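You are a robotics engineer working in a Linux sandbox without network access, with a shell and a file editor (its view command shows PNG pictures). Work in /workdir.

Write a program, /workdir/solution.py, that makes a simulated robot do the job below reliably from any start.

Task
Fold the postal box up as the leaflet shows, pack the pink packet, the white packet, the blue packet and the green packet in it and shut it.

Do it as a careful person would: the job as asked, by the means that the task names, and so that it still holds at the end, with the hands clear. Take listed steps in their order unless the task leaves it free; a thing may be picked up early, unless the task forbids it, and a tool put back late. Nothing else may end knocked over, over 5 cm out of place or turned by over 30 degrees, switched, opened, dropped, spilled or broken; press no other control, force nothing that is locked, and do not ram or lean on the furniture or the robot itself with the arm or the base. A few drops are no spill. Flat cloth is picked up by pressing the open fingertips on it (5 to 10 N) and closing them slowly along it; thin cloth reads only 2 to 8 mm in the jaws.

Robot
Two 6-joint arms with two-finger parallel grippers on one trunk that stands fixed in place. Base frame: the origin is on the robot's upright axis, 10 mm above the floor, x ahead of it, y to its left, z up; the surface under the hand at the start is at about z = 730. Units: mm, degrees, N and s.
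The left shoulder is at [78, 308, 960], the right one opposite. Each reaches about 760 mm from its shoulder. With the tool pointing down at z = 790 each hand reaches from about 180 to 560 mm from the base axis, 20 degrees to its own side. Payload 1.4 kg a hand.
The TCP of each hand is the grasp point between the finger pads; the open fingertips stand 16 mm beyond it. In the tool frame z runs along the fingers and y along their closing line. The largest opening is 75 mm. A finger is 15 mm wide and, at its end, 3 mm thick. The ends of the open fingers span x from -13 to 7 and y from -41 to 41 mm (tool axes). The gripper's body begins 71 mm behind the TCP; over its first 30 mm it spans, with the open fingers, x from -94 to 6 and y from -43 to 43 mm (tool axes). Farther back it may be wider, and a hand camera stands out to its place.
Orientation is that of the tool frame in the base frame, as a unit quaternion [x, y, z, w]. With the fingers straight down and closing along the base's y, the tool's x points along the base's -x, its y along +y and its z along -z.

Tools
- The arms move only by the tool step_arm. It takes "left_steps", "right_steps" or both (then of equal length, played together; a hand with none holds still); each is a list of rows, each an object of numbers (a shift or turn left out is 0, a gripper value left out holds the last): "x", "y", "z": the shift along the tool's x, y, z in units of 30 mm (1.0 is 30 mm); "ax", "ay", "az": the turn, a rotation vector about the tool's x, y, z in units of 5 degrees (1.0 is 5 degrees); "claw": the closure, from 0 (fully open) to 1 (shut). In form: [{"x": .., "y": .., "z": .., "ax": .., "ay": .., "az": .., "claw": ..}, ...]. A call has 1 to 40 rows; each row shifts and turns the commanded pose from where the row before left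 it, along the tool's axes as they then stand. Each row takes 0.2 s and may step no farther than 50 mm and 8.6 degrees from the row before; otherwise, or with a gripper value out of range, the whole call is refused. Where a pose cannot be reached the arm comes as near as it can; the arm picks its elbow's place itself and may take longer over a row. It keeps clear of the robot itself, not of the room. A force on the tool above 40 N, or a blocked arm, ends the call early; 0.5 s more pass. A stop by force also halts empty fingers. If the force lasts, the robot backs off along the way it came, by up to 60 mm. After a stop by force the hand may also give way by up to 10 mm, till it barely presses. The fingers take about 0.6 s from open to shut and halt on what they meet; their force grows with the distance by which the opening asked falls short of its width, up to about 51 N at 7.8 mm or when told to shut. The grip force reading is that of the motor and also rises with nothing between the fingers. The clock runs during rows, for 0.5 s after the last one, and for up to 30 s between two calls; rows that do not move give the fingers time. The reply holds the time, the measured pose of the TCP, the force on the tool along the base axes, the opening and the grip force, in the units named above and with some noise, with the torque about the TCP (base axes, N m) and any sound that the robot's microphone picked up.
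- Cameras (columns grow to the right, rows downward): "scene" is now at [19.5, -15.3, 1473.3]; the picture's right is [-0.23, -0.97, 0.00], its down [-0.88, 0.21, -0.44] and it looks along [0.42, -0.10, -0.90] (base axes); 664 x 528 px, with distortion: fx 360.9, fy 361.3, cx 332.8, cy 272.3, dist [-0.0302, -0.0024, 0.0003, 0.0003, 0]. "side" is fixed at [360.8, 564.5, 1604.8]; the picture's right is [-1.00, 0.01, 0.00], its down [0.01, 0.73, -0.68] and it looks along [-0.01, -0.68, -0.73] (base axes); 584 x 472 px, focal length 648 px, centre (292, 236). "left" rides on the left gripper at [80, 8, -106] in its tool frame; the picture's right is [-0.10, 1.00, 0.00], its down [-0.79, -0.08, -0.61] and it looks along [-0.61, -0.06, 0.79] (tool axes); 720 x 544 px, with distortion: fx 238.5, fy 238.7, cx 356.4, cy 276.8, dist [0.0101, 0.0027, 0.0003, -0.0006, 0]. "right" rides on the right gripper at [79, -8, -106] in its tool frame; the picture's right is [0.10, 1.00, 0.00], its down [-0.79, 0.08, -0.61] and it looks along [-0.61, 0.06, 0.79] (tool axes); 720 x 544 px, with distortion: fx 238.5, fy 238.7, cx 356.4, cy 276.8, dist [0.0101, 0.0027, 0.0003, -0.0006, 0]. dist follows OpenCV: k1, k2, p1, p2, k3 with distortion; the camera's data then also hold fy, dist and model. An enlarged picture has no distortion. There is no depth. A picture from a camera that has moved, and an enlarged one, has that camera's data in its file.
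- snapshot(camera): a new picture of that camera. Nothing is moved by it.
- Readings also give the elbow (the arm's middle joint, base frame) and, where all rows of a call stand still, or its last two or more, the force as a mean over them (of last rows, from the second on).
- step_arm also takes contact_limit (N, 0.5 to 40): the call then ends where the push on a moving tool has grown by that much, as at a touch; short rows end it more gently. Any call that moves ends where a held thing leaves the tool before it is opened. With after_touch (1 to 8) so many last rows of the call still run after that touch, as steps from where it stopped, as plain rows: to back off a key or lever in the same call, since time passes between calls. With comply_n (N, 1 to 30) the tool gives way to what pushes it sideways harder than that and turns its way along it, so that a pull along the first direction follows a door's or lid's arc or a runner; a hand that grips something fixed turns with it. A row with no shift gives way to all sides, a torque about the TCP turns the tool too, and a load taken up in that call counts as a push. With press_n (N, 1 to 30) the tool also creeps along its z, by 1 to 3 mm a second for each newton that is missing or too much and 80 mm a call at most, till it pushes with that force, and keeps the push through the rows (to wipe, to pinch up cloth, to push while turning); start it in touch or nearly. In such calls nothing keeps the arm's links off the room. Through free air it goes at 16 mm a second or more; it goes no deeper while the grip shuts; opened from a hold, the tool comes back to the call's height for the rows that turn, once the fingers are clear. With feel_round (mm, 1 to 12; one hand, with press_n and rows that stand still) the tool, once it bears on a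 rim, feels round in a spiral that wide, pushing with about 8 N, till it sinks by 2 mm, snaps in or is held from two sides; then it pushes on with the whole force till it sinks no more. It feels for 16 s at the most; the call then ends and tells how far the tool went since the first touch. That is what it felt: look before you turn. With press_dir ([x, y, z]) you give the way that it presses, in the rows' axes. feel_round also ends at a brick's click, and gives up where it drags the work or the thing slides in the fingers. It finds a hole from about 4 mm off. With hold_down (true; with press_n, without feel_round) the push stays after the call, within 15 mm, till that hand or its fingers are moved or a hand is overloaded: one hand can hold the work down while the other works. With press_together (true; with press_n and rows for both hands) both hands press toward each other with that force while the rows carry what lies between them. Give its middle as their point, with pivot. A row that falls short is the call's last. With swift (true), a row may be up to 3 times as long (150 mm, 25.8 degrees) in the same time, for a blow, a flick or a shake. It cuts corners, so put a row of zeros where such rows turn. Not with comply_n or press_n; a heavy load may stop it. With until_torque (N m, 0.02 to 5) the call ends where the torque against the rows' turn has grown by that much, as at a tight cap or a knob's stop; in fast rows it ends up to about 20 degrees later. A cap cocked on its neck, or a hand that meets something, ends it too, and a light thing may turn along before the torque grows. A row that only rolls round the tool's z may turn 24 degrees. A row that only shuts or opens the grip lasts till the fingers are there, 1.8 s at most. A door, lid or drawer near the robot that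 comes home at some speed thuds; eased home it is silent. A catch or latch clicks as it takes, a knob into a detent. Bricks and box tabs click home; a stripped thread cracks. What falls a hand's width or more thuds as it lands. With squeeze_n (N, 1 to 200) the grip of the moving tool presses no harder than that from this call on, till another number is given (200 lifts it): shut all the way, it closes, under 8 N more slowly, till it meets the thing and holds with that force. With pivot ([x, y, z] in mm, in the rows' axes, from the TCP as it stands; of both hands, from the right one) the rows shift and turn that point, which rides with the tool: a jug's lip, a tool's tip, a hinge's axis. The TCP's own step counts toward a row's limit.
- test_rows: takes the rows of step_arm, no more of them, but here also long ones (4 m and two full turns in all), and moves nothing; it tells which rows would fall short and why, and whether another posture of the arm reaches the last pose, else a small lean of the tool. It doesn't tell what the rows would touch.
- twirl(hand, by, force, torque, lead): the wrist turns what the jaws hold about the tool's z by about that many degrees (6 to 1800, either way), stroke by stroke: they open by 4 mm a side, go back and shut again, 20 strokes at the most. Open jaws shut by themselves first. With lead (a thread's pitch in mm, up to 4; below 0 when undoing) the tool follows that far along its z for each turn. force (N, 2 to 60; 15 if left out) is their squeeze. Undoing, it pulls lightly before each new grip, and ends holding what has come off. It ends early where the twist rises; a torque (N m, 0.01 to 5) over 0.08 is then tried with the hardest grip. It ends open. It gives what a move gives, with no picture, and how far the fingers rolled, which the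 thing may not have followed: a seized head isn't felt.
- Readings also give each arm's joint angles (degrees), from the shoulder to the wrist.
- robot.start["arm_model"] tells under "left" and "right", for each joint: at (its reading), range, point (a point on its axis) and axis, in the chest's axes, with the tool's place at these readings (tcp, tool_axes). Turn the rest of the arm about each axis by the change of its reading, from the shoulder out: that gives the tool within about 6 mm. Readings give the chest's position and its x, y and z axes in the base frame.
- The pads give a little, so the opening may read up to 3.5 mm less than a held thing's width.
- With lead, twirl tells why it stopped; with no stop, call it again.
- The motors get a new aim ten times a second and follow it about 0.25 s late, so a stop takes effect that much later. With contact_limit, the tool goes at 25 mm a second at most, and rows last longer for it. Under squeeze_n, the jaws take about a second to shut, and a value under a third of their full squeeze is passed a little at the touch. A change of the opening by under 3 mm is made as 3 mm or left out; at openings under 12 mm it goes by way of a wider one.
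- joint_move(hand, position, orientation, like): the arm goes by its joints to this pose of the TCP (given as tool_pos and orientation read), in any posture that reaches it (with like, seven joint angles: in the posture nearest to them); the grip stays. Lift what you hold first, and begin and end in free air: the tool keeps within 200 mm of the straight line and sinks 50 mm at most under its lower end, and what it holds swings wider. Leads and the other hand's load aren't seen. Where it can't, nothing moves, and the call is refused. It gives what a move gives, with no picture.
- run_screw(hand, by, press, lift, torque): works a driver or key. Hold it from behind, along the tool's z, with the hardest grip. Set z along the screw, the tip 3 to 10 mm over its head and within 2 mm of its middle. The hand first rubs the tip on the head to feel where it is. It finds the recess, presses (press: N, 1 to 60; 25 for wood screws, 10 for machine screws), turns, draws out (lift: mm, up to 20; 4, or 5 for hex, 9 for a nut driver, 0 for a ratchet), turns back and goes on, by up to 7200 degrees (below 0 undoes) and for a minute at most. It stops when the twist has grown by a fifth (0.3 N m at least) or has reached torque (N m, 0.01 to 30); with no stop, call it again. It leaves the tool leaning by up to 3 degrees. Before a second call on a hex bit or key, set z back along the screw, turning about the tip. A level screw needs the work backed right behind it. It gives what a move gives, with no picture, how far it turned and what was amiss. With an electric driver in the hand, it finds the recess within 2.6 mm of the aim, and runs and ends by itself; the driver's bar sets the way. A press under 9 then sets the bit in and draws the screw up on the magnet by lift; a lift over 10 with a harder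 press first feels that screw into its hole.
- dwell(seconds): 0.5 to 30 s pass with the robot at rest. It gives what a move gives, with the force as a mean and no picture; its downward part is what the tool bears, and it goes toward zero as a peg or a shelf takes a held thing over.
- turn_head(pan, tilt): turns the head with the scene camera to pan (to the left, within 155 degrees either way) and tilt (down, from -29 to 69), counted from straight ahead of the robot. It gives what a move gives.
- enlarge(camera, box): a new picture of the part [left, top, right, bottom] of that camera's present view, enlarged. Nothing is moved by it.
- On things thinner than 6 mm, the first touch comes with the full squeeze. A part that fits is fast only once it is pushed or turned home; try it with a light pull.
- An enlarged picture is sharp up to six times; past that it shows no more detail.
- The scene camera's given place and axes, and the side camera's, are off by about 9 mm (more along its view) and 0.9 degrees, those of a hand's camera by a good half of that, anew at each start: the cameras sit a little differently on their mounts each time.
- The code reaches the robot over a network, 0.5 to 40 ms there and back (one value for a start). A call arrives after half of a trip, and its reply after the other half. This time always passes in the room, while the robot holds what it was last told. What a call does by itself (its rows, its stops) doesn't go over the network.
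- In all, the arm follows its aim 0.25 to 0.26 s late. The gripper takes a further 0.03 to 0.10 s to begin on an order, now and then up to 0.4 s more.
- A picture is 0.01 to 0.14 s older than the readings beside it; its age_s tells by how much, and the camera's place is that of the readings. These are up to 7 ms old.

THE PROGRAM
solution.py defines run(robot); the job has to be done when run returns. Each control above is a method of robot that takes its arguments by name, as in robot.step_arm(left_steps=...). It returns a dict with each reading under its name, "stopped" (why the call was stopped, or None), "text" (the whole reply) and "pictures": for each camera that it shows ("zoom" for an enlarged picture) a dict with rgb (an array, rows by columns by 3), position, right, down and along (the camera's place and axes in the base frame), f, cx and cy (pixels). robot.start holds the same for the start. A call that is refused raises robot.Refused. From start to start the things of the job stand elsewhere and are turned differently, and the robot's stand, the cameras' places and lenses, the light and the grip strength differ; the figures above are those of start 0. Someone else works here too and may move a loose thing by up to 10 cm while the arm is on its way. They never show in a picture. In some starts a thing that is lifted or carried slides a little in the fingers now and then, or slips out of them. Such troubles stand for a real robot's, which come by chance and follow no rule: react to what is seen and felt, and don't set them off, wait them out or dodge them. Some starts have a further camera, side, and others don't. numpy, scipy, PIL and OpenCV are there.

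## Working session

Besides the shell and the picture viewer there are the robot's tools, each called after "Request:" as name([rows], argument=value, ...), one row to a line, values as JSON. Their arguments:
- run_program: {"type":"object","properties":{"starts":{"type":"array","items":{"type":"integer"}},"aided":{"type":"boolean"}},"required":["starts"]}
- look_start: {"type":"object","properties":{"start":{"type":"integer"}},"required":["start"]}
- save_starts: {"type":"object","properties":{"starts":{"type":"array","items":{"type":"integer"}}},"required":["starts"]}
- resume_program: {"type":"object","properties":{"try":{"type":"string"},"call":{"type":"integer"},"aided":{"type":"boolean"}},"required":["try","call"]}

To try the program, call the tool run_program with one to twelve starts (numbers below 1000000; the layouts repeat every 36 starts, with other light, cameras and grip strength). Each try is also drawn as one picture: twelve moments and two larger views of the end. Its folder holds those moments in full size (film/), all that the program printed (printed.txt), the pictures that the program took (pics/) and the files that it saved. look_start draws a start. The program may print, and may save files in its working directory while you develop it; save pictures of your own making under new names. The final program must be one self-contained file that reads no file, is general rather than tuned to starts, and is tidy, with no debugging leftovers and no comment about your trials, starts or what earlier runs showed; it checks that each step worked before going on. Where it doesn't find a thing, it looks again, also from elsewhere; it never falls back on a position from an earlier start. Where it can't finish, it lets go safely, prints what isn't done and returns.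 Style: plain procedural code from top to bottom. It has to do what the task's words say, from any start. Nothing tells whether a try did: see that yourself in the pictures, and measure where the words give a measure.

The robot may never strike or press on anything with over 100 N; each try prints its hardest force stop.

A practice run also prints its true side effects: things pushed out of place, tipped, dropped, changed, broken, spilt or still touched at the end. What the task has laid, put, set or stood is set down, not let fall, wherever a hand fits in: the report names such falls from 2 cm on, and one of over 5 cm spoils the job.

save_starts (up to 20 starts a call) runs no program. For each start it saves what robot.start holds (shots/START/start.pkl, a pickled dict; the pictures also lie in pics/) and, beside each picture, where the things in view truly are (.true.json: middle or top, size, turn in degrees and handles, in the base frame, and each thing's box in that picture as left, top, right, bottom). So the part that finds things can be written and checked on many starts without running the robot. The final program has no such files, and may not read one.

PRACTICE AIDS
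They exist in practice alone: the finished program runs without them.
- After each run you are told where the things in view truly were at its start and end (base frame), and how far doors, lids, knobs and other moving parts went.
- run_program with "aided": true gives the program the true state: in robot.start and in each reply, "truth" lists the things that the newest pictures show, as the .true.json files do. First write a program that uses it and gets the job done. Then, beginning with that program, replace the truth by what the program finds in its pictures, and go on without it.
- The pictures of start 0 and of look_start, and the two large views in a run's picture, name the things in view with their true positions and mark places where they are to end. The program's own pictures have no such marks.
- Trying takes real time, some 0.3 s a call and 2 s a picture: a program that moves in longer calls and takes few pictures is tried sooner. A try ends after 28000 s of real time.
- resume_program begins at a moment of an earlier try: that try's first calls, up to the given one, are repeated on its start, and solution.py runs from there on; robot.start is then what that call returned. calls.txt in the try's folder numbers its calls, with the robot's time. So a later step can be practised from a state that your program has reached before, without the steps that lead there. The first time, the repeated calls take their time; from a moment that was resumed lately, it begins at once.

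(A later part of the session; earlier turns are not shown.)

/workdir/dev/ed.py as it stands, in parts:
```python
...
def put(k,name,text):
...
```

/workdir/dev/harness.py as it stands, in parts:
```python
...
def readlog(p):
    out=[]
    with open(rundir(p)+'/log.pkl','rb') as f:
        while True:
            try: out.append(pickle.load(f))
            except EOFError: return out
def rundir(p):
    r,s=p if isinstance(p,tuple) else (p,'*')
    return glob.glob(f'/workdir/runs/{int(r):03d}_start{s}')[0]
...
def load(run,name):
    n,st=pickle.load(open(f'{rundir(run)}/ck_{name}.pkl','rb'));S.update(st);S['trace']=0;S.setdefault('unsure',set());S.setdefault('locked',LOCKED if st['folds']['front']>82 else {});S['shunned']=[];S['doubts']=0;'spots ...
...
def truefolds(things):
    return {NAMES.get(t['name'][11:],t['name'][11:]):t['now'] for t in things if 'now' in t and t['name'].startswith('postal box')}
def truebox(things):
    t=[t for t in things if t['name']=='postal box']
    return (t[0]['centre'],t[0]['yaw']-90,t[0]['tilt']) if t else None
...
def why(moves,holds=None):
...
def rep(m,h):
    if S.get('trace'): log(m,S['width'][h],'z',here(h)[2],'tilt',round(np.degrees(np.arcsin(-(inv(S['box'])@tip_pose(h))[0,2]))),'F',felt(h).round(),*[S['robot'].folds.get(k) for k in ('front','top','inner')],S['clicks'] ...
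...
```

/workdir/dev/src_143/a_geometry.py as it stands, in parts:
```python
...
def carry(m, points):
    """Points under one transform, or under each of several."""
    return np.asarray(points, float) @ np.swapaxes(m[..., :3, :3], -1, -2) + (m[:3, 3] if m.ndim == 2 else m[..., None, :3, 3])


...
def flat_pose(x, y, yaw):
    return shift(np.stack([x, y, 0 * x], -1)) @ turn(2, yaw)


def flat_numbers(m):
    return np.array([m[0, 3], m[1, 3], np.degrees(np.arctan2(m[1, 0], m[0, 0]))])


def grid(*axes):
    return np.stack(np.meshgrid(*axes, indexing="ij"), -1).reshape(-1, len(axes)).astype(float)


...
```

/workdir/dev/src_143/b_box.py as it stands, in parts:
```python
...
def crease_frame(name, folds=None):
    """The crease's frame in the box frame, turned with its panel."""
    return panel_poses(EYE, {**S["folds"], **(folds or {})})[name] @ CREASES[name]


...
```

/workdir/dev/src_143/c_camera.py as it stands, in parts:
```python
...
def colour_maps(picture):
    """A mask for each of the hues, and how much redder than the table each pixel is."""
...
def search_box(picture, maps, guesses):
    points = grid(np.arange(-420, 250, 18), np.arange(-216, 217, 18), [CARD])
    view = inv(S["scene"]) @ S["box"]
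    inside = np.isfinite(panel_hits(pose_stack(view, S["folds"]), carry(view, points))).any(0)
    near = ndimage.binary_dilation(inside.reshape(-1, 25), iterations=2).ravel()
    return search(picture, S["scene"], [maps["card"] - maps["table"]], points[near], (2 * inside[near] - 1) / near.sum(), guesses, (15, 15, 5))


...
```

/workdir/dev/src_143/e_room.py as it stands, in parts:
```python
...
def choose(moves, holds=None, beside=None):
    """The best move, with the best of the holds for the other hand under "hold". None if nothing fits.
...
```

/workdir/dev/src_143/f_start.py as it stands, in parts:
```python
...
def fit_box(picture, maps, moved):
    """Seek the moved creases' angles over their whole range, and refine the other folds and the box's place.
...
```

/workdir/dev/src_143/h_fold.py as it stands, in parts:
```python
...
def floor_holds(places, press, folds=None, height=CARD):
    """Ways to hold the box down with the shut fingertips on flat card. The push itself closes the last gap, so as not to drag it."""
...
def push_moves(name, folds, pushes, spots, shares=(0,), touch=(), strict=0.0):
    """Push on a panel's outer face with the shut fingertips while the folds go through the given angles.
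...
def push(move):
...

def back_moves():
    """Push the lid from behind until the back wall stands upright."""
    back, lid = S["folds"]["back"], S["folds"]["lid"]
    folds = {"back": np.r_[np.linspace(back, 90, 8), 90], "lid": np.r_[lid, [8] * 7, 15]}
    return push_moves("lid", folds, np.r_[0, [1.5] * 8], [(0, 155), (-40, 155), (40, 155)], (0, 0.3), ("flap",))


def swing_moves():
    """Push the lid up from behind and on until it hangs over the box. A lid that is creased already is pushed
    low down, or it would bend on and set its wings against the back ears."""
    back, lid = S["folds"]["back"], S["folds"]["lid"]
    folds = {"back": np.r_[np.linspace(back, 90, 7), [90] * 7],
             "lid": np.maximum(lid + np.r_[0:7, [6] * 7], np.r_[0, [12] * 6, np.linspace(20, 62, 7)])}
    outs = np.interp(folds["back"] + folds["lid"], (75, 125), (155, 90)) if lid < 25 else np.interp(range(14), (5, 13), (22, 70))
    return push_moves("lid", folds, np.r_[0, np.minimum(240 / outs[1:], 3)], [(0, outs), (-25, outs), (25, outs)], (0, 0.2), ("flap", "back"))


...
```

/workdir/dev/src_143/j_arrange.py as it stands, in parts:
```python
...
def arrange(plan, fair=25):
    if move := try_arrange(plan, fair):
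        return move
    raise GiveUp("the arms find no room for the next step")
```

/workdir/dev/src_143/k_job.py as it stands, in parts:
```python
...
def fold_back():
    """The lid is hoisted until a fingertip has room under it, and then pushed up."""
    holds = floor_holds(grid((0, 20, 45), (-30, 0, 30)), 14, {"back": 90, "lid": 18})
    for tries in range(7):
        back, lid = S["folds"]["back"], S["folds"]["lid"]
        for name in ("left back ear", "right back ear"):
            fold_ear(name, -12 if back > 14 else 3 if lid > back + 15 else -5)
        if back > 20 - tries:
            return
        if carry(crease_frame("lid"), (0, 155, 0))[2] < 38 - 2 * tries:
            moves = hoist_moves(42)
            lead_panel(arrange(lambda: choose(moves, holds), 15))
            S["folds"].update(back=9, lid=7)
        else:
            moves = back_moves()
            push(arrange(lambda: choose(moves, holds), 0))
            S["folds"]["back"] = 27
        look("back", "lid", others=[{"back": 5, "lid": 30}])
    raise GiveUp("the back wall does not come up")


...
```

View /tmp/a.png

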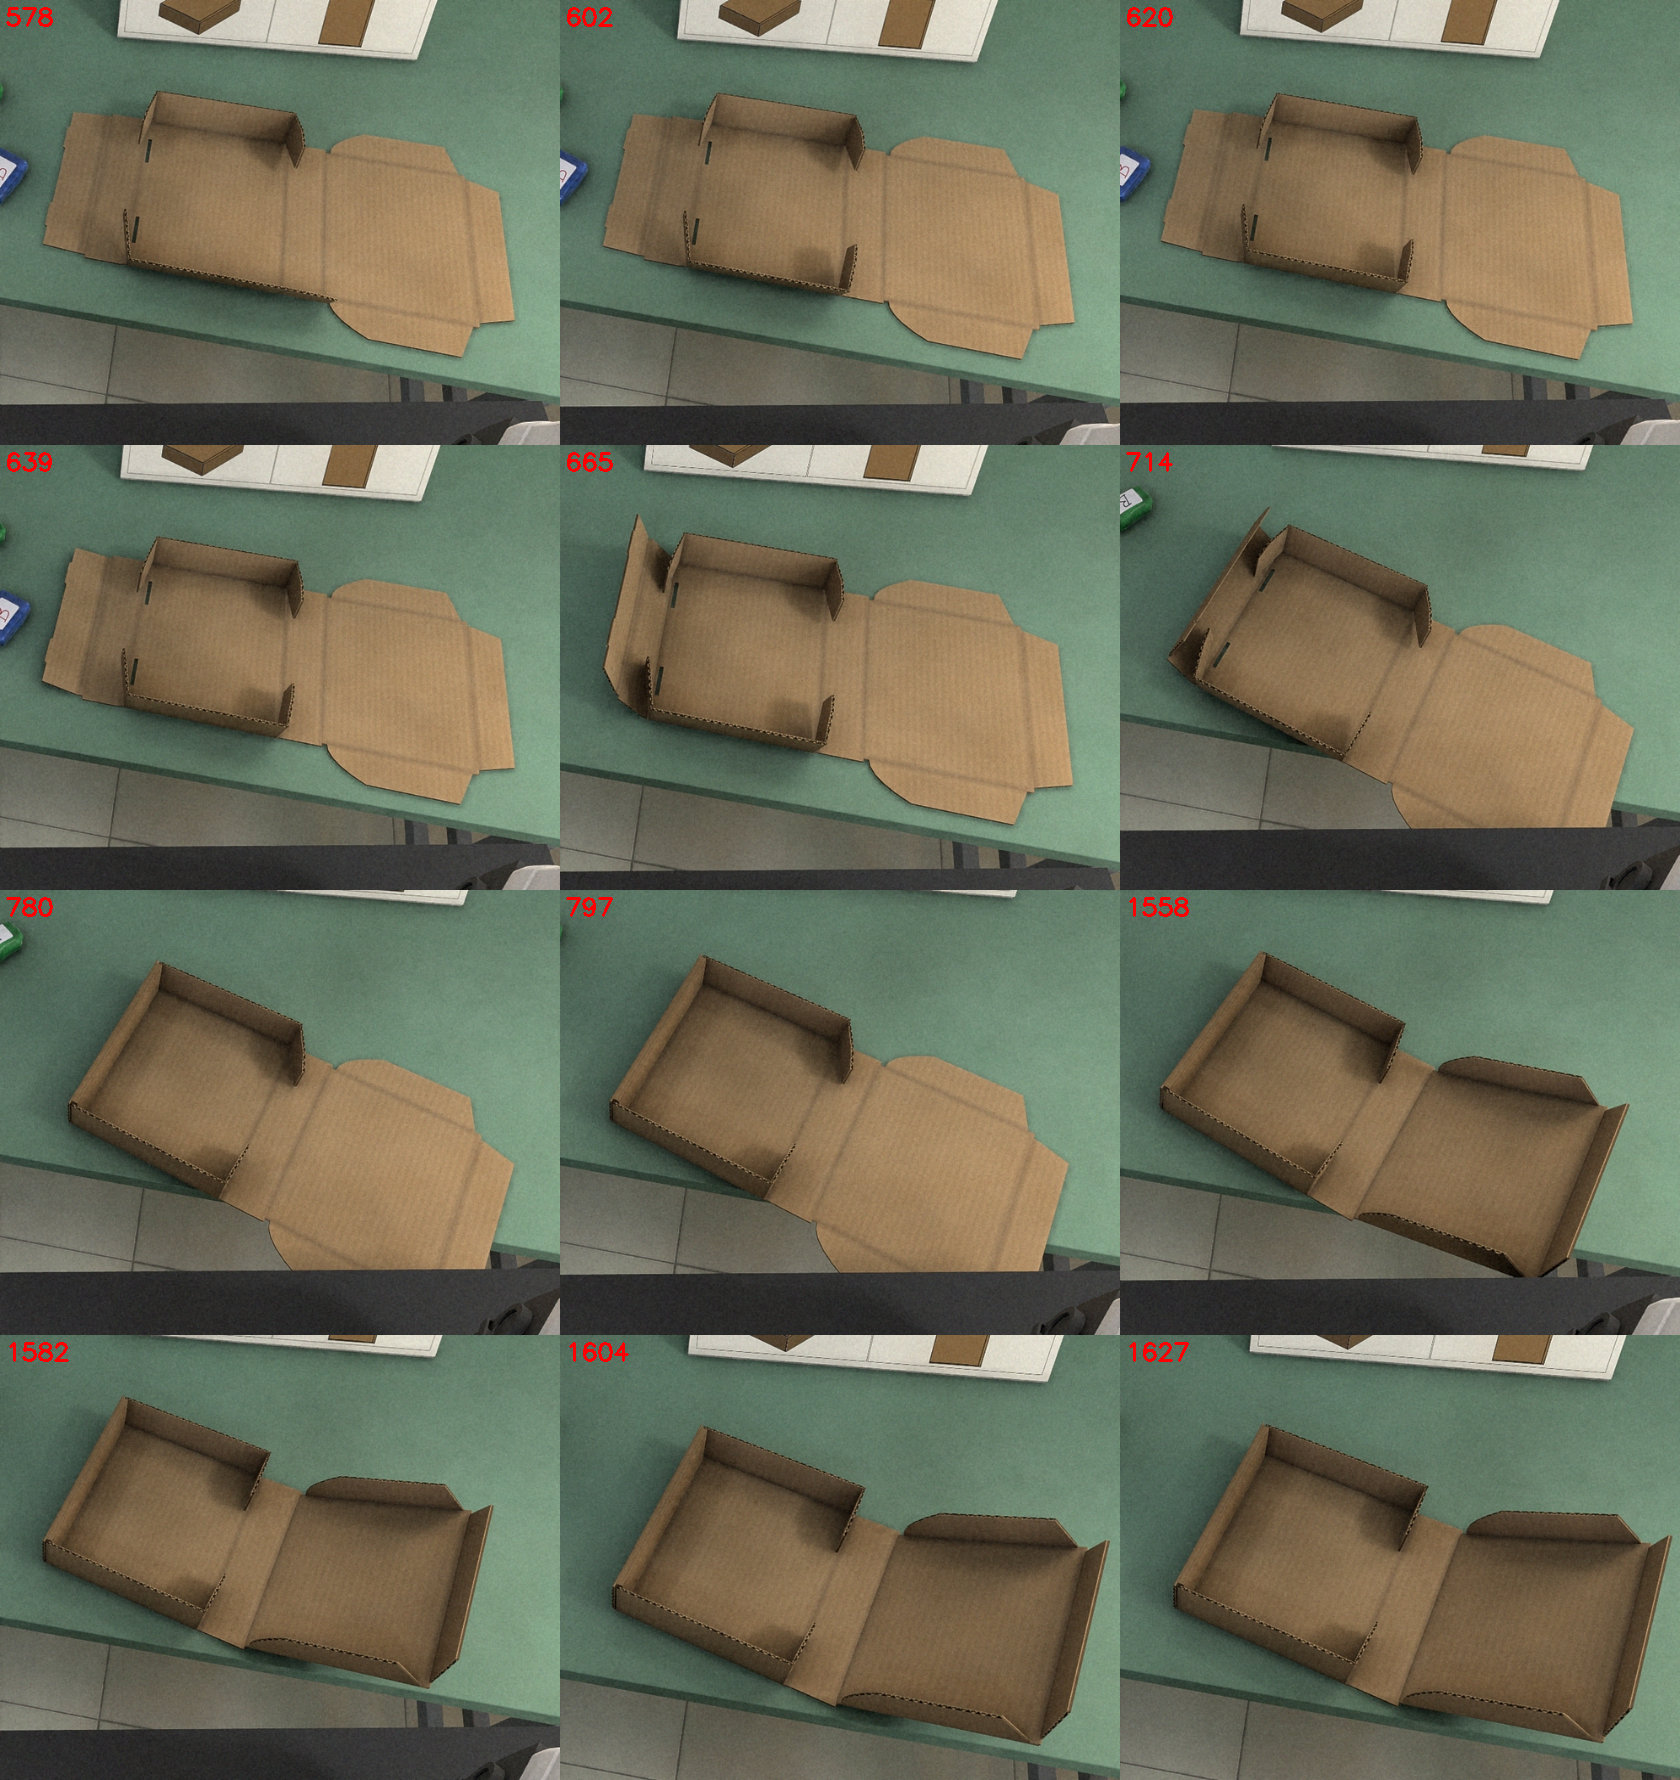

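```bash
cd /workdir && sed -i 's/,1560,/,1492,/' solution.py && sed -n "$(grep -n '^def trace_edges\|^def fit_view' src/c_camera.py | head -1 | cut -d: -f1),\$p" src/c_camera.py | head -170; sed -n "$(grep -n '^def fit_box(' src/*.py | cut -d: -f2),+45p" $(grep -l '^def fit_box(' src/*.py) | head -60
```

```text
def fit_view(picture, view, reaches=(40, 30, 20, 12, 8, 5, 4)):
    """Refine view (box to camera) by the panels that still lie flat; also gives the rim that agrees with it."""
    maps, poses = colour_maps(picture), pose_stack(EYE, S["folds"])
    edges = free_edges(view @ poses)
    edges = edges[poses[EDGE_PANEL[edges], 2, 2] > 0.9995]
    for reach in reaches:
        traced = trace_rim(picture, maps, view @ poses, edges, reach)
        fit = least_squares(lambda x: np.r_[rim_errors(picture, motion(x) @ view @ poses, traced), x * reach / 40],
                            np.zeros(6), loss="cauchy", f_scale=reach / 8, max_nfev=15)
        view = motion(fit.x) @ view
    agree = np.abs(rim_errors(picture, view @ poses, traced)) < 0.7
    return view, tuple(part[agree] for part in traced)


def edge_map(picture, maps):
    """Above zero where an edge runs through a pixel, below it on plain card or table."""
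    logs = cv2.GaussianBlur(np.log(picture["rgb"].astype(np.float32) + 12), (0, 0), 0.8)
    steep = np.square(np.gradient(logs, axis=(0, 1))).sum(0).mean(2)
    ground = maps["card"] + maps["table"] + maps["white"]
    return (steep / (steep + 6 * np.median(steep[ground > 0]) + 3e-4) - 0.3) * (cv2.dilate(ground, np.ones((9, 9))) > 0)


def likeness(picture, card, edges, poses):
    """How well panels at those poses (camera frame) match a picture: by the card they cover and the edges they show."""
    cover = np.zeros(card.shape, np.uint8)
    for pose, outline in zip(poses, OUTLINES):
        layers = np.int32(16 * to_pixels(picture, carry(pose, outline)))
        cv2.polylines(cv2.fillPoly(cover, layers[:1], 1, shift=4), layers, True, 1, shift=4)
    frames = poses[EDGE_PANEL[CUT]] @ EDGES[CUT]
    frames = frames[(panel_hits(poses, frames[:, :3, 3]) > 0.996).all(0)]
    lines = cv2.morphologyEx(cover, cv2.MORPH_GRADIENT, None)
    cv2.polylines(lines, np.int32(16 * to_pixels(picture, carry(frames, [(-2, 0, 0), (2, 0, 0)]))), False, 1, 2, shift=4)
    return sum(weight * cv2.mean(values, mask)[0] * cv2.countNonZero(mask) for values, mask, weight in ((card, cover, 0.15), (edges, lines, 0.4)))


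def hand_camera(hand, q, cal=None):
    """True pose of a hand's camera in the table frame."""
    cal = S["cal"][hand] if cal is None else cal
    return true_frames(hand, q, cal)[-1] @ S["mount"][hand] @ motion(cal[18:24])


def fit_arm(hand, sights):
    """Calibrate an arm from (joint readings, picture, traced rim, panel poses) of several views."""
    qs = np.array([sight[0] for sight in sights])

    def errors(x):
        cameras = inv(hand_camera(hand, qs + np.c_[x[24:] * 0.12, np.zeros((len(qs), 5))],
                                  CAL_MEAN + CAL_SPREAD * x[:24]))
        return np.concatenate([rim_errors(picture, camera @ poses, traced) / 0.6
                               for camera, (_, picture, traced, poses) in zip(cameras, sights)] + [x])

    fit = least_squares(errors, np.r_[(S["cal"][hand] - CAL_MEAN) / CAL_SPREAD, np.zeros(len(qs))], method="lm")
    S["cal"][hand] = CAL_MEAN + CAL_SPREAD * fit.x[:24]
    return 0.6 * np.sqrt(np.mean(fit.fun[:-len(fit.x)] ** 2))


# ---------------------------------------------------------------- finding things with the scene camera

def search(picture, camera, layers, points, weights, guesses, spread):
    """The flat pose, near one of the guesses (x, y, yaw), at which the points best agree with the layers of a
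    picture, each point having a weight for each layer. Also gives the agreement."""
    rng = np.random.default_rng(0)
    layers = np.atleast_3d(cv2.GaussianBlur(np.dstack(layers), (0, 0), 1))
    for shrink in 0.65 ** np.arange(8):
        scores = np.concatenate([
            sample(layers, to_pixels(picture, carry(inv(camera) @ flat_pose(*some.T), points))).reshape(len(some), -1)
            @ np.ravel(weights) for some in np.array_split(guesses, len(guesses) // 500 + 1)])
        best = guesses[np.argsort(-scores)[:12]]
        guesses = np.vstack([best, *best + rng.normal(size=(25, len(best), 3)) * spread * shrink])
    return flat_pose(*best[0]), scores.max()


def search_box(picture, maps, guesses):
    points = grid(np.arange(-420, 250, 18), np.arange(-216, 217, 18), [CARD])
    view = inv(S["scene"]) @ S["box"]
    inside = np.isfinite(panel_hits(pose_stack(view, S["folds"]), carry(view, points))).any(0)
    near = ndimage.binary_dilation(inside.reshape(-1, 25), iterations=2).ravel()
    return search(picture, S["scene"], [maps["card"] - maps["table"]], points[near], (2 * inside[near] - 1) / near.sum(), guesses, (15, 15, 5))


def search_packet(picture, camera, maps, name):
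    """A packet is a block of its colour with a white label on top, and table or card around it."""
    half = np.array(PACKETS[name]) / 2
    points = grid(np.arange(-55, 56, 5), np.arange(-45, 46, 5), [half[2]])
    beyond = (np.abs(points[:, :2]) - half[:2]).max(1)
    label = (np.abs(points[:, :2]) < (17, 12)).all(1)
    body, ring = (beyond < 0) & ~label, (beyond > 3) & (beyond < 18)
    points[label, 2] *= 2
    weights = np.c_[body / body.sum() - ring / ring.sum() + 0.3 * (name != "white") * label / label.sum(),
                    0.5 * label / label.sum(), ring / ring.sum() - body / body.sum()]
    spots = grid(np.arange(100, 900, 5), np.arange(-750, 750, 5), [half[2]]).reshape(160, 300, 3)
    ground = maps["table"] + maps["card"]
    steep = norm(spots - camera[:3, 3], axis=-1) < 1.9 * camera[2, 3]
    plan = steep * sample(maps[name], to_pixels(picture, carry(inv(camera), spots)))
    blob = (cv2.blur(plan, (11, 11)) - cv2.blur(plan, (25, 25)))[::2, ::2].ravel()
    spots = spots[::2, ::2].reshape(-1, 3)[np.argsort(-blob)[:1500]]
    spots = spots[np.argsort(sight_gaps(camera, spots) < 5, kind="stable")[:160]]
    guesses = np.vstack([grid([x], [y], np.arange(0, 180, 20)) for x, y, _ in spots])
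    return search(picture, camera, [maps[name], maps["white"], ground], points, weights / 2.5, guesses, (4, 4, 9))


def search_leaflet(picture, maps):
    """The leaflet is a board of 420 by 305 mm that stands near the blank, leans back and faces the robot."""
    points = grid(np.arange(-262.5, 263, 21), np.r_[-40, -25, -8, 8, 25, 40:300:35], [0])
    board = (np.abs(points[:, 0]) < 210) & (points[:, 1] > 0)
    points[points[:, 1] > 0] = carry(turn(0, 60), points[points[:, 1] > 0])
    guesses = grid(np.arange(150, 900, 35), np.arange(-750, 750, 35), np.arange(-150, -29, 12))
    guesses[:, 2] += np.degrees(np.arctan2(guesses[:, 1], guesses[:, 0]))
    weights = np.c_[1 - 2 * board, 0.3 * board, 2 * board] / np.where(board, board.sum(), (~board).sum())[:, None]
    drawings = np.minimum(cv2.blur(maps["card"], (25, 25)), cv2.blur(maps["white"], (25, 25)))
    from_box = cdist((flat_pose(*guesses.T) @ (0, 76, 0, 1))[:, :3], carry(S["box"], grid((-250, -80, 90), [0], [0]))).min(1)
    return search(picture, S["scene"], [maps["table"], maps["white"] + maps["card"], drawings], points, weights,
                  guesses[(from_box > 200) & (from_box < 600)], (15, 15, 5))
def fit_box(picture, maps, moved):
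    """Seek the moved creases' angles over their whole range, and refine the other folds and the box's place.
    Gives the likeness reached, the box's pose and the folds."""
    box = search_box(picture, maps, flat_numbers(S["box"]) + grid((-20, 0, 20), (-20, 0, 20), (-6, 0, 6)))[0]
    card, edges = maps["card"] - maps["table"] - maps["white"], edge_map(picture, maps)
    view, expected = inv(S["scene"]) @ box, S["folds"]
    best = {"x": 0.0, "y": 0.0, "yaw": 0.0, **expected}

    def misfit(values, names):
        state = plausible({**best, **dict(zip(names, values))})
        surprise = np.log1p(np.square([state[name] - angle for name, angle in expected.items()]) / 25).sum()
        return 3 * surprise - likeness(picture, card, edges, pose_stack(view @ flat_pose(state["x"], state["y"], state["yaw"]), state))

    def seek(bounds, crowd, rounds):
        start = [np.clip(best[name], low + 0.01, high - 0.01) for name, (low, high) in bounds.items()]
        found = differential_evolution(misfit, list(bounds.values()), (list(bounds),), "randtobest1bin", rounds, crowd, tol=0,
                                       mutation=(0.4, 0.9), recombination=0.9, seed=0, polish=False, x0=start)
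        best.update(zip(bounds, found.x))
        return found.x - start

    def near(**spreads):
        return {name: (best[name] - spread, best[name] + spread) for name, spread in spreads.items()}

    for far in (20, 8, 5):
        seek(near(x=far, y=far / 2, yaw=far / 6), 5, 13)
        if 3 < best["back"] < 70:
            seek(near(x=far / 2 + 5, y=3, yaw=2, back=far / 3 + 2, lid=3), 6, 22)
        for name, angle in expected.items():
            if angle > 3 and name not in (*moved, "top"):
                best[name] = min(angle + np.arange(-15, 16, 1.5), key=lambda value: misfit([value], [name]))
        if moved:
            seek({name: np.subtract((0, 115), best["top"]) if name == "inner" else (0, 96 if "ear" in name else 112)
                  for name in moved}, 30, 2 + 3 * min(len(moved), 2) ** 2)
        if norm(seek(near(x=6, y=3, yaw=1, **dict.fromkeys(moved, 12)), 4, 10 + 8 * len(moved))[:2]) < 1.5:
            break
    return -misfit((), ()), box @ flat_pose(best["x"], best["y"], best["yaw"]), plausible({name: max(best[name], 0) for name in expected})


def look(*moved, others=()):
    """Park the arms, and measure where the box stands and how far the named creases are folded, starting from the
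    folds expected, those last seen and any others given. A box that is not where it was left is sought in the whole view."""
    park(*SIDE)
    guesses = [S["folds"]]
    for folds in ({**S["folds"], **some} for some in (*others, S["seen"])):
        if all(max(abs(folds[name] - guess[name]) for name in folds) > 15 for guess in guesses):
            guesses.append(folds)
```

Request:
resume_program(try="145_start428", call=1492, aided=true)

```text
start 428: the program ran to its end; ended at 3039 s after 34 calls; force stops 1, the hardest at 40 N; side effects: none; picture: runs/147_start428/film.png
truly, at the start (base frame, mm): postal box middle [484.0, -273.0, 735.0], turned -177.0 degrees; packet middle [406.0, 177.0, 746.0], turned 61.0 degrees; postal box inside top [484.0, -275.0, 736.0], turned -177.0 degrees; packet middle [414.0, -19.0, 743.0], turned 80.0 degrees; packet middle [475.0, 67.0, 744.0], turned -33.0 degrees; packet middle [599.0, 100.0, 747.0], turned 126.0 degrees; postal box right front ear middle [348.0, -163.0, 735.0], turned to -0.0 degrees (shut 90.0, open 0.0); postal box right side middle [354.0, -280.0, 735.0], turned to 0.0 degrees (shut 90.0, open 0.0); postal box front wall middle [478.0, -158.0, 735.0], turned to -0.0 degrees (shut 90.0, open 0.0); postal box wall top middle [477.0, -130.0, 735.0], turned to -0.0 degrees (shut 90.0, open 0.0); postal box inner wall middle [475.0, -104.0, 735.0], turned to 0.0 degrees (shut 90.0, open 0.0); link lead middle [498.0, 370.0, 736.0]; postal box right back ear middle [360.0, -395.0, 735.0], turned to 0.0 degrees (shut 90.0, open 0.0); postal box back wall middle [490.0, -389.0, 735.0], turned to -0.0 degrees (shut 90.0, open 0.0); link lead middle [476.0, 257.0, 736.0];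 postal box left front ear middle [609.0, -150.0, 735.0], turned to -0.0 degrees (shut 90.0, open 0.0)
truly, at the end (base frame, mm): postal box middle [417.0, -146.0, 735.0], turned 146.0 degrees; packet middle [406.0, 177.0, 746.0], turned 61.0 degrees; postal box inside top [416.0, -147.0, 736.0], turned 146.0 degrees; packet middle [281.0, -657.0, 743.0], turned -58.0 degrees; packet middle [521.0, 171.0, 744.0], turned -16.0 degrees; packet middle [599.0, 100.0, 747.0], turned 126.0 degrees; postal box lid flap middle [268.0, -366.0, 871.0], turned to 58.8 degrees (shut 90.0, open 0.0); postal box left lid wing middle [392.0, -364.0, 811.0], turned to 91.7 degrees (shut 90.0, open 0.0); postal box lid middle [302.0, -315.0, 795.0], turned to 38.3 degrees (shut 90.0, open 0.0); postal box right lid wing middle [222.0, -249.0, 811.0], turned to 86.2 degrees (shut 90.0, open 0.0); postal box left back ear middle [432.0, -267.0, 759.0], turned to 81.3 degrees (shut 90.0, open 0.0); postal box back wall middle [352.0, -242.0, 736.0], turned to 3.1 degrees (shut 90.0, open 0.0); link lead middle [498.0, 370.0, 736.0]; postal box right back ear middle [300.0, -176.0, 759.0], turned to 84.9 degrees (shut 90.0, open 0.0)
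truly, parts that move: postal box right front ear turns from 90 (shut) to 0 (open) degrees: -0 at the start, -5.4 to 142.7 on the way, 89.6 at the end; postal box right side turns from 90 (shut) to 0 (open) degrees: 0 at the start, 0 to 137.1 on the way, 90.3 at the end; postal box front wall turns from 90 (shut) to 0 (open) degrees: -0 at the start, -0.1 to 92.3 on the way, 89.5 at the end; postal box wall top turns from 90 (shut) to 0 (open) degrees: -0 at the start, -0 to 96.9 on the way, 81.4 at the end; postal box inner wall turns from 90 (shut) to 0 (open) degrees: 0 at the start, -0.3 to 109.2 on the way, 97.7 at the end; postal box right back ear turns from 90 (shut) to 0 (open) degrees: 0 at the start, -5.4 to 160.5 on the way, 84.9 at the end; postal box back wall turns from 90 (shut) to 0 (open) degrees: -0 at the start, -1 to 3.1 on the way, 3.1 at the end; postal box left front ear turns from 90 (shut) to 0 (open) degrees: -0 at the start, -7.6 to 148.3 on the way, 89.8 at the end
```

```bash
cd /workdir; cat runs/147_start428/o.txt | cut -c1-420; cd dev; cat > q_.py <<'E'
exec(open('/workdir/dev/harness.py').read())
for n,c,k,r in readlog(147):
    f=truefolds(r.get('truth') or []);print(n,c[:4],''.join(x[0] for x in k if x.endswith('_steps')),*[f.get(x) for x in ('back','lid','left back ear','right back ear','left side','right side')],truebox(r.get('truth') or []))
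E
python3 q_.py
```

```text
[1494] settle False 0.1
[1495] settle False 0.2
[1500] pickup [ 423.4 -156.6   56.3] front 90 top 78 inner 102 back 2 lid 26 flap 58 RS 89 RFE 90 RBE 85 RW 86 LS 89 LFE 90 LBE 81 LW 92
[1502] look [ 424. -156.   56.] err [ 1.  -0.4 -0.2] 0.91 1.00 
[1502] true {'flap': 58.5, 'left wing': 91.7, 'lid': 25.6, 'right wing': 86.2, 'left back ear': 81.3, 'back': 1.5, 'right back ear': 84.9}
[1503] look [ 423. -156.   56.] err [0.7 0.5 0.1] 0.91 1.00 RBE 83/85 LBE 80/81
[1503] push right 22.1
[1511] 2 back 2/nan lid 26/26 LBE nan RBE 85 LS nan RS 90 | err 1 2 0 | F 1 -1 -0 w 0 39 | box -1 -0 -0 0
[1512] 3 back 14/nan lid 8/26 LBE nan RBE 85 LS nan RS 90 | err 2 0 2 | F -3 0 2 w 0 38 | box -1 -0 -0 0
[1513] 4 back 27/nan lid 8/36 LBE nan RBE 85 LS nan RS 90 | err 1 0 3 | F 1 -0 0 w 0 38 | box -1 -0 -0 0
[1514] 5 back 39/nan lid 8/48 LBE nan RBE 85 LS nan RS 90 | err -0 0 1 | F 2 -0 0 w 0 38 | box -1 -0 -0 0
[1515] 6 back 52/nan lid 8/60 LBE nan RBE 85 LS nan RS 90 | err 0 -2 -1 | F 2 -0 0 w 0 38 | box -1 -0 -0 0
[1516] 7 back 65/nan lid 8/68 LBE nan RBE 85 LS nan RS 90 | err -2 -1 -1 | F 4 -1 -1 w 0 38 | box -1 -0 -0 0
[1517] 8 back 77/nan lid 8/76 LBE nan RBE 85 LS nan RS 90 | err 1 -1 2 | F 3 -1 -2 w 0 38 | box -1 -0 -0 0
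[1518] 9 back 90/nan lid 8/86 LBE nan RBE 85 LS nan RS 90 | err 0 1 -1 | F 3 -1 -2 w 0 38 | box -1 -0 -0 0
[1519] 10 back 90/nan lid 15/88 LBE nan RBE 85 LS nan RS 90 | err 1 -1 -1 | F 2 -1 -1 w 0 39 | box -1 -0 -0 0
[1520] 10 back 90/nan lid 15/86 LBE nan RBE 85 LS nan RS 90 | err 0 -1 1 | F -2 0 1 w 0 38 | box -1 -0 -0 0
[1526] look [ 424. -156.   56.] err [0.6 0.1 0.2] 0.90 1.00 inner 102/98 back 0/3 lid 39/38 flap 74/59 RW 100/86 LW 78/92
[1526] true {'flap': 58.8, 'left wing': 91.7, 'lid': 38.3, 'right wing': 86.2, 'left back ear': 81.3, 'back': 3.1, 'right back ear': 84.9, 'top': 81.4, 'inner': 97.7, 'front': 89.5, 'right front ear': 89.6, 'right side': 90.3, 'left front ear': 89.8, 'left side': 88.7}
0 star  1.5 25.6 81.3 84.9 None None ([417.0, -146.0, 735.0], 56.0, 0)
1493 dwel  1.5 25.6 81.3 84.9 None None ([417.0, -146.0, 735.0], 56.0, 0)
1494 join  1.5 25.6 81.3 84.9 None None ([417.0, -146.0, 735.0], 56.0, 0)
1495 join  1.5 25.6 81.3 84.9 None None ([417.0, -146.0, 735.0], 56.0, 0)
1496 enla  1.5 25.6 81.3 84.9 None None ([417.0, -146.0, 735.0], 56.0, 0)
1497 enla  1.5 25.6 81.3 84.9 None None ([417.0, -146.0, 735.0], 56.0, 0)
1498 enla  1.5 25.6 81.3 84.9 None None ([417.0, -146.0, 735.0], 56.0, 0)
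1499 enla  1.5 25.6 81.3 84.9 None None ([417.0, -146.0, 735.0], 56.0, 0)
1500 enla  1.5 25.6 81.3 84.9 None None ([417.0, -146.0, 735.0], 56.0, 0)
1501 step r 1.5 25.6 81.3 84.9 None None ([417.0, -146.0, 735.0], 56.0, 0)
1502 enla  1.5 25.6 81.3 84.9 None None ([417.0, -146.0, 735.0], 56.0, 0)
1503 enla  1.5 25.6 81.3 84.9 None None ([417.0, -146.0, 735.0], 56.0, 0)
1504 step l 1.5 None 81.3 84.9 88.7 90.3 ([417.0, -146.0, 735.0], 56.0, 0)
1505 step l 1.5 None 81.3 84.9 88.7 90.3 ([417.0, -146.0, 735.0], 56.0, 0)
1506 step l 1.5 None 81.3 84.9 88.7 90.3 ([417.0, -146.0, 735.0], 56.0, 0)
1507 step l 1.5 None 81.3 84.9 88.7 90.3 ([417.0, -146.0, 735.0], 56.0, 0)
1508 step r 1.5 None 81.3 84.9 88.7 90.3 ([417.0, -146.0, 735.0], 56.0, 0)
1509 step r None 25.6 None 84.9 88.7 90.3 ([417.0, -146.0, 735.0], 56.0, 0)
1510 step r None 25.6 None 84.9 None 90.3 ([417.0, -146.0, 735.0], 56.0, 0)
1511 step r None 25.7 None 84.9 None 90.3 ([417.0, -146.0, 735.0], 56.0, 0)
1512 step r None 25.7 None 84.9 None 90.3 ([417.0, -146.0, 735.0], 56.0, 0)
1513 step r None 35.6 None 84.9 None 90.3 ([417.0, -146.0, 735.0], 56.0, 0)
1514 step r None 47.7 None 84.9 None 90.3 ([417.0, -146.0, 735.0], 56.0, 0)
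1515 step r None 59.5 None 84.9 None 90.3 ([417.0, -146.0, 735.0], 56.0, 0)
1516 step r None 68.0 None 84.9 None 90.3 ([417.0, -146.0, 735.0], 56.0, 0)
1517 step r None 76.5 None 84.9 None 90.3 ([417.0, -146.0, 735.0], 56.0, 0)
1518 step r None 86.0 None 84.9 None 90.3 ([417.0, -146.0, 735.0], 56.0, 0)
1519 step r None 87.9 None 84.9 None 90.3 ([417.0, -146.0, 735.0], 56.0, 0)
1520 step r None 86.4 None 84.9 None 90.3 ([417.0, -146.0, 735.0], 56.0, 0)
1521 step r 3.1 None 81.3 84.9 88.7 90.3 ([417.0, -146.0, 735.0], 56.0, 0)
1522 step l 3.1 None 81.3 84.9 88.7 90.3 ([417.0, -146.0, 735.0], 56.0, 0)
1523 step l 3.1 None 81.3 84.9 88.7 90.3 ([417.0, -146.0, 735.0], 56.0, 0)
1524 step l 3.1 38.3 81.3 84.9 88.7 90.3 ([417.0, -146.0, 735.0], 56.0, 0)
1525 step r 3.1 38.3 81.3 84.9 None None ([417.0, -146.0, 735.0], 56.0, 0)
1526 enla  3.1 38.3 81.3 84.9 None None ([417.0, -146.0, 735.0], 56.0, 0)
```

```bash
cd /workdir/dev; cat > q_.py <<'E'
exec(open('/workdir/dev/harness.py').read())
import json
load(147,'1502')
B=flat_pose(417,-146,56)
for n,c,k,r in readlog(147):
    for x in r.get('truth') or []:
        if x['name']=='postal box lid' and 1511<n<1525:
            c=carry(inv(B),np.array(x['centre'])-(0,0,733.5));a=np.arange(-5,110,.5)
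            P=(crease_frame('lid',{'back':a,'lid':x['now']})@(0,86.5,0,1))[:,:3];print(n,'back',a[norm(P-c,axis=1).argmin()],'lid',x['now'],round(norm(P-c,axis=1).min(),1))
d=rundir((145,428))
def pic(n): f=f'{d}/pics/{n}_zoom.png';return {**json.load(open(f[:-3]+'json')),'rgb':cv2.imread(f)[...,::-1].copy()}
import inspect
print(open('/workdir/src/f_start.py').read().split('def box_picture')[1].split('\ndef ')[0] if 'def box_picture' in open('/workdir/src/f_start.py').read() else '')
E
python3 q_.py; grep -n "def box_picture" -A22 ../src/*.py | cut -d- -f3- | head -40;  grep -n "def plausible" -A14 ../src/*.py | cut -d- -f3-; sed -n '/^def swing_moves/,$p' ../src/h_fold.py
```

```text
1512 back 1.5 lid 25.7 1.1
1513 back 5.5 lid 35.6 1.0
1514 back 8.0 lid 47.7 1.2
1515 back 10.0 lid 59.5 0.8
1516 back 11.5 lid 68.0 0.8
1517 back 12.5 lid 76.5 0.7
1518 back 13.0 lid 86.0 0.6
1519 back 12.5 lid 87.9 1.0
1520 back 12.0 lid 86.4 0.9
1524 back 3.0 lid 38.3 0.9
():
    """An enlarged picture of the part of the scene camera's view that holds the box."""
    whole = S["pictures"]["scene"]
    height, width = whole["rgb"].shape[:2]
    points = np.maximum(outline_at(S["box"])[0], (HIDDEN_UP_TO, -np.inf, 0))
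    pixels = np.clip(to_pixels(whole, carry(inv(S["scene"]), points)), 0, (width, height))
    half = np.array([width, height]) / 2 * np.clip(((np.ptp(pixels, axis=0) + 44) / (width, height)).max(), 0.2, 0.95)
    middle = np.clip((pixels.min(0) + pixels.max(0)) / 2, half + 1, (width - 2, height - 2) - half)
    return S["robot"].enlarge(camera="scene", box=np.r_[middle - half, middle + half].astype(int).tolist())["pictures"]["zoom"]


../src/f_start.py:31:def box_picture():
    """An enlarged picture of the part of the scene camera's view that holds the box."""
    whole = S["pictures"]["scene"]
    height, width = whole["rgb"].shape[:2]
    points = np.maximum(outline_at(S["box"])[0], (HIDDEN_UP_TO, -np.inf, 0))
    pixels = np.clip(to_pixels(whole, carry(inv(S["scene"]), points)), 0, (width, height))
    half = np.array([width, height]) / 2 * np.clip(((np.ptp(pixels, axis=0) + 44) / (width, height)).max(), 0.2, 0.95)
    middle = np.clip((pixels.min(0) + pixels.max(0)) / 2, half + 1, (width - 2, height - 2) - half)
    return S["robot"].enlarge(camera="scene", box=np.r_[middle - half, middle + half].astype(int).tolist())["pictures"]["zoom"]


def find_blank():
    """Find the flat blank. It also tells how high over the table the scene camera is, and how it is tilted."""
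    for pan in (0, -20, 20):
        S["robot"].turn_head(pan=pan, tilt=62)
        picture = scene_picture()
        stated = stated_pose(picture)
        S["scene"], S["box"] = shift(0, 0, -S["table_z"]) @ stated, EYE
        S["box"], agreement = search_box(picture, colour_maps(picture),
                                         grid(np.arange(200, 700, 40), np.arange(-480, 481, 40), np.arange(0, 360, 15)))
        log("blank", agreement * 100)
        if agreement > 0.35:
            view, _ = fit_view(box_picture(), inv(S["scene"]) @ S["box"], (24, 16, 10, 6, 4, 3))
../src/f_start.py:147:def plausible(folds):
    """What hardly shows follows from the rest: the strip on top of the front wall takes its usual share of its
    two creases' sum, and the front wall only stands upright when it is locked over the ears."""
    folds = {name: min(angle, 93) if "ear" in name else angle for name, angle in {**folds, **S["locked"]}.items()}
    if folds["front"] > 78:
        return {**folds, **LOCKED, "front": folds["front"]}
    both = np.clip(folds["top"] + folds["inner"], 0, 125)
    top = np.interp(both, (0, 22, 62, 85, 180), (0, 2, 45, 52, 78))
    return {**folds, "top": top, "inner": both - top}


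def fit_box(picture, maps, moved):
    """Seek the moved creases' angles over their whole range, and refine the other folds and the box's place.
    Gives the likeness reached, the box's pose and the folds."""
    box = search_box(picture, maps, flat_numbers(S["box"]) + grid((-20, 0, 20), (-20, 0, 20), (-6, 0, 6)))[0]
def swing_moves():
    """Push the lid up from behind and on until it hangs over the box. A lid that is creased already is pushed
    low down, or it would bend on and set its wings against the back ears."""
    back, lid = S["folds"]["back"], S["folds"]["lid"]
    folds = {"back": np.r_[np.linspace(back, 90, 7), [90] * 7],
             "lid": np.maximum(lid + np.r_[0:7, [6] * 7], np.r_[0, [12] * 6, np.linspace(20, 62, 7)])}
    outs = np.interp(folds["back"] + folds["lid"], (75, 125), (155, 90)) if lid < 25 else np.interp(range(14), (5, 13), (22, 70))
    return push_moves("lid", folds, np.r_[0, np.minimum(240 / outs[1:], 3)], [(0, outs), (-25, outs), (25, outs)], (0, 0.2), ("flap", "back"))


def tuck_moves():
    """One fingertip holds the lid down while the jaws close on the flap and bend it in behind the front wall. Opening them frees it.
    A lid that has been shut before would sink away from the other fingertip, so that finger's pad then leads the flap's edge.
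    A step: the angles of lid and flap, that fingertip's place beyond and below the edge, the opening, and the push on the lid."""
    by_tip = [(50, 0, 10, -10, 75, 0), (61, 0, 10, -10, 75, 0), (67, 0, 9, -4, 75, 1.6), (63, 60, -3.5, -2, 69, 1.6),
              (61, 78, -2, -6, 63, 1.2), (60, 92, 0, -7, 58, 0.8), (61, 105, 2, -7, 58, 0.8), (66, 106, 2.5, -7.5, 58, 1)]
    by_pad = [(50, 0, 13, 0, 75, 0), (61, 0, 13, 4, 75, 0), (67, 0, 10, 7.5, 75, 1.4), (66, 52, -7, 7.5, 75, 1.2),
              (66, 72, -6.5, 7, 73, 1), (66, 90, -6.5, 6.5, 67, 1), (66, 108, -5, 5.5, 61.5, 1), (68, 110, 0, -1, 58, 1.2)]
    ending = [(72, 106, 3, -9, 58, 1.2), (77, 106, 4, -12, 58, 1.4), (81, 106, 5, -15.5, 58, 1.8), (82, 90, 13, -22, 75, 2.7),
              (84, 90, 17, -32, 75, 4), (87, 90, 21, -44, 75, 4), (89, 90, 24, -46, 75, 4), (89, 90, 24, -46, 75, 0), (60, 90, 32, -46, 75, 0)]
    lid, flap, beyond, below, width, down = np.array((by_pad if S["folds"]["lid"] > 25 and S["folds"]["flap"] < 66 else by_tip) + ending).T
    flap = np.maximum(flap, S["folds"]["flap"])
    along, under = 174.4 + 40 * np.cos(np.radians(flap)) + beyond, 40 * np.sin(np.radians(flap)) + below
    frames = crease_frame("lid", {"back": 90, "lid": lid})
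    slope = np.arcsin((under + CARD / 2) / width)
    middles = (frames @ np.c_[0 * lid, along - width / 2 * np.cos(slope), under - width / 2 * np.sin(slope), 1 + 0 * lid][..., None])[:, :3, 0]
    spans = shift(middles) @ turn(1, np.degrees(slope) - 90 + np.r_[68, 68, lid[2:-1], 90])
    forces = frames[:, :3, 2] * down[:, None] - frames[:, :3, 1] * (crease_moment("flap", flap) / 42 * (lid < 82))[:, None]
    return [make_move(hand, shift(0, side, 0) @ spans @ pointing(heading, lean), width, LID, abs(lean) / 3 + abs(side) / 5, forces,
                      folds={"back": 90 + 0 * lid, "lid": np.r_[62, 62, lid[2:-1], 90], "flap": flap}, slack=30)
            for hand, side, heading, lean in product(SIDE, (0, -25, 25), (90, -90), (-25, -12, 0, 12, 25))]


def of_hand(hand, moves):
    return [move for move in moves if move["hand"] == hand]


def plan_shutting(swings, tucks):
    """The swing for one hand, and with it the tuck for the other, each with the spare hand as a backstop."""
    folds, plans = dict(S["folds"]), []
    for hand in SIDE:
        S["folds"].update(back=90, lid=62)
        tuck = choose(of_hand(OTHER[hand], tucks[0]), tucks[1])
        S["folds"].update(folds)
        swing = tuck and choose(of_hand(hand, swings[0]), swings[1], tuck["balls"][:3])
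        if swing:
            plans.append({**swing, "tuck": tuck, "score": min(swing["score"], tuck["score"])})
    return best_found(plans)


def shut(swing):
    tuck, stop = swing["tuck"], swing["tuck"]["hold"]
    log("shut", swing["hand"], swing["score"])
    take_hold(swing["hold"])
    begin_move(swing)
    swung = go_through(swing, 1, 1, 10) and bear_through(swing, 2, 15)
    leave_hold(swing["hold"])
    if swung:
        S["folds"].update(back=90, lid=62)
        begin_move(tuck)
        bear_through({**tuck, "hold": None}, 1, 2)
    go_through(swing, 16, 17, 8)
    if swung:
        take_hold(stop)
        if bear_through(tuck, 3, 10):
            slide(stop["hand"], tip_pose(stop["hand"]))
            bear_through({**tuck, "hold": None, "lead": 0.0}, 11, 14)
            go_through(tuck, 15, 16, 5)
            S["folds"].update(lid=90, flap=88)
        else:
            set_jaws(tuck["hand"], 75)
            slide(tuck["hand"], S["box"] @ shift([(40, 0, 35), (45, 0, 100)]) @ tuck["tips"][5], 4)
        leave_hold(stop)
```

```bash
cd /workdir/dev; cat > e_.py <<'E'
from ed import *
put('h','back_moves','''
def back_moves():
    """Push the lid from behind until the back wall stands upright."""
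    back, lid = S["folds"]["back"], S["folds"]["lid"]
    folds = {"back": np.r_[np.linspace(back, 90, 8), 90], "lid": np.r_[lid, [8] * 7, 15]}
    return push_moves("lid", folds, np.r_[0, [1.5] * 8], [(0, 155), (-40, 155), (40, 155)], (0, 0.3), ("flap",))


def plough_moves():
    """A lid whose crease has given way cannot raise the back wall, so the fingertips slide down it and push on the wall itself.
    A step: the angles of wall and lid, the fingertips' place out from the lid's crease, and the push."""
    back, lid, outs, pushes = np.array([
        (S["folds"]["back"], S["folds"]["lid"], 155, 0), (8, 52, 135, 1), (11, 66, 105, 1.5), (13, 74, 72, 2), (16, 76, 45, 3),
        (22, 72, 22, 5), (38, 52, 8, 6), (55, 35, -2, 6), (70, 10, -8, 6), (86, 0, -10, 6)]).T
    return push_moves("lid", {"back": np.maximum(back, back[0]), "lid": lid}, pushes, [(0, outs), (-25, outs), (25, outs)], (0, 0.3), ("flap", "back"))
''')
rep('k','''            S["folds"].update(back=9, lid=7)
''','''            S["folds"].update(back=9, lid=7)
        elif lid > back + 15:
            moves, far_holds = plough_moves(), floor_holds(grid((45, 62), (-30, 0, 30)), 16, {"back": 88, "lid": 42})
            push(arrange(lambda: choose(moves, far_holds), 0))
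            S["folds"].update(back=40, lid=36)
''')
E
python3 e_.py; cat > q_.py <<'E'
exec(open('/workdir/dev/harness.py').read())
import json
load(147,'1526')
moves=plough_moves();t=time.time()
for nm,h in (('floor',floor_holds(grid((45, 62), (-30, 0, 30)), 16, {"back": 88, "lid": 42})),('rail',floor_holds(grid([88], (-30, 0, 30)), 16, {"back": 88, "lid": 42},51))):
    m=choose(moves,h);print(nm,m and (m['hand'],m['score'],m['hold']['score'],m['tips'][:,:3,3].round().tolist(),m['tips'][-3,:3,2]),time.time()-t);why(moves,h)
d=rundir((145,428))
def pic(n): f=f'{d}/pics/{n}_zoom.png';return {**json.load(open(f[:-3]+'json')),'rgb':cv2.imread(f)[...,::-1].copy()}
load(147,'1502');base=dict(S['folds'])
flat=dict(back=0,lid=0,flap=0,**{'left wing':0,'right wing':0})
for n,ch in ((1533,{}),(1485,dict(back=0,lid=0)),(1433,dict(back=0,lid=0)),(797,flat),(602,{**flat,'front':0,'top':0,'inner':0,'left side':80,'right side':80,'left front ear':75,'right front ear':75}),(578,{**flat,'front':0,'top':0,'inner':0,'left side':80,'right side':80,'left front ear':75,'right front ear':75,'right back ear':0})):
    p=pic(n);maps=colour_maps(p);S['folds']={**base,**ch};S['locked']=LOCKED if S['folds']['front']>80 else {}
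    S['box']=search_box(p,maps,grid(np.arange(330,520,20),np.arange(-300,0,20),np.arange(40,120,8)))[0]
    S['box']=fit_box(p,maps,())[1]
    for e,mv in ((86,()),(86,('left back ear',)),(66,()),(66,('left back ear',))):
        S['folds']['left back ear']=e;l,b,f=fit_box(p,maps,mv);print(n,e,mv,round(l),flat_numbers(b),round(f['left back ear']),round(f['left side']))
E
python3 q_.py; sed -n '/^def rail_holds/,/^def seat/p' ../src/h_fold.py
```

```text
floor None 0.5701229572296143
why left reach 0 top [] room 0 best [] {} holds 0
why right reach 173 top 13 room 28 best 37 {'lid body': 38, 'plate': 14, 'table body': 2} holds 0
rail ('right', np.float64(14.236545422795722), np.float64(24.508997258140266), [[-308.0, 0.0, 132.0], [-289.0, 0.0, 91.0], [-266.0, 0.0, 91.0], [-212.0, 0.0, 122.0], [-168.0, 0.0, 112.0], [-147.0, 0.0, 84.0], [-141.0, 0.0, 60.0], [-139.0, -0.0, 42.0], [-134.0, -0.0, 39.0], [-124.0, -0.0, 39.0], [-109.0, -0.0, 38.0], [-96.0, -0.0, 39.0], [-118.0, -0.0, 45.0], [-138.0, 0.0, 91.0]], array([ 0.8, -0. , -0.6])) 2.254852771759033
why left reach 0 top [] room 0 best [] {} holds 13
why right reach 173 top 13 room 28 best 37 {'lid body': 38, 'plate': 14, 'table body': 2} holds 38
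1533 86 () 19418 [ 405.7 -157.9   64.3] 78 89
1533 86 ('left back ear',) 19423 [ 405.6 -158.2   64.3] 79 89
1533 66 () 19407 [ 405.6 -158.4   64.1] 80 89
1533 66 ('left back ear',) 19423 [ 405.6 -158.2   64.3] 78 89
1485 86 () 18967 [ 404.8 -157.3   64. ] 77 89
1485 86 ('left back ear',) 18965 [ 404.8 -157.4   64. ] 77 89
1485 66 () 18948 [ 405.5 -157.2   63.9] 75 89
1485 66 ('left back ear',) 18959 [ 405.2 -157.3   63.9] 77 89
1433 86 () 18784 [ 340.3 -201.1   99.2] 71 89
1433 86 ('left back ear',) 18792 [ 340.1 -200.6   99.1] 66 89
1433 66 () 18826 [ 340.3 -201.3   99.2] 66 89
1433 66 ('left back ear',) 18829 [ 340.3 -201.2   99.2] 66 89
797 86 () 18663 [ 410.2 -137.1   60.5] 71 89
797 86 ('left back ear',) 18684 [ 410.2 -137.1   60.5] 66 89
797 66 () 18691 [ 410.3 -137.    60.5] 64 89
797 66 ('left back ear',) 18691 [ 410.  -136.9   60.6] 65 89
602 86 () 17538 [ 448.  -207.3   78. ] 82 74
602 86 ('left back ear',) 17540 [ 447.9 -207.5   78.1] 82 74
602 66 () 17539 [ 448.  -207.4   78. ] 81 74
602 66 ('left back ear',) 17534 [ 448.  -207.3   78. ] 79 74
578 86 () 17498 [ 448.2 -207.9   77.9] 82 74
578 86 ('left back ear',) 17498 [ 448.  -207.9   78. ] 81 74
578 66 () 17492 [ 448.  -207.8   78. ] 81 74
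578 66 ('left back ear',) 17491 [ 448.  -207.6   78. ] 81 74
def rail_holds(places, pitches):
    """Ways to press on the doubled wall's top, with the shut fingertips across it."""
    tips = [(shift(86.5 + pitch / 10, y, 52) @ turn(0, roll) @ turn(1, pitch) @ pointing(heading), abs(y) / 20 + np.hypot(roll, pitch) / 4)
            for y, heading, roll, pitch in product(places, (0, 180, 40, 140, -40, -140), (0, -14, 14, -27, 27), pitches)]
    return [make_move(hand, shift(np.outer((50, 8, 0, 0), (0, 0, 1))) @ tip, 0, FRONT, cost, [(0, 0, 0)] * 3 + [(0, 0, -21)], folds=LOCKED)
            for hand, (tip, cost) in product(SIDE, tips)]


def with_rail(moves, holds, rails):
    """The best of the moves that also leave the other hand room on the wall's top."""
    spaced = choose(moves, rails)
    move = spaced and choose([spaced], holds)
    return move and {**move, "rail": spaced["hold"], "score": min(move["score"], spaced["score"] + 15)}


def seat_tabs(move, hold):
```

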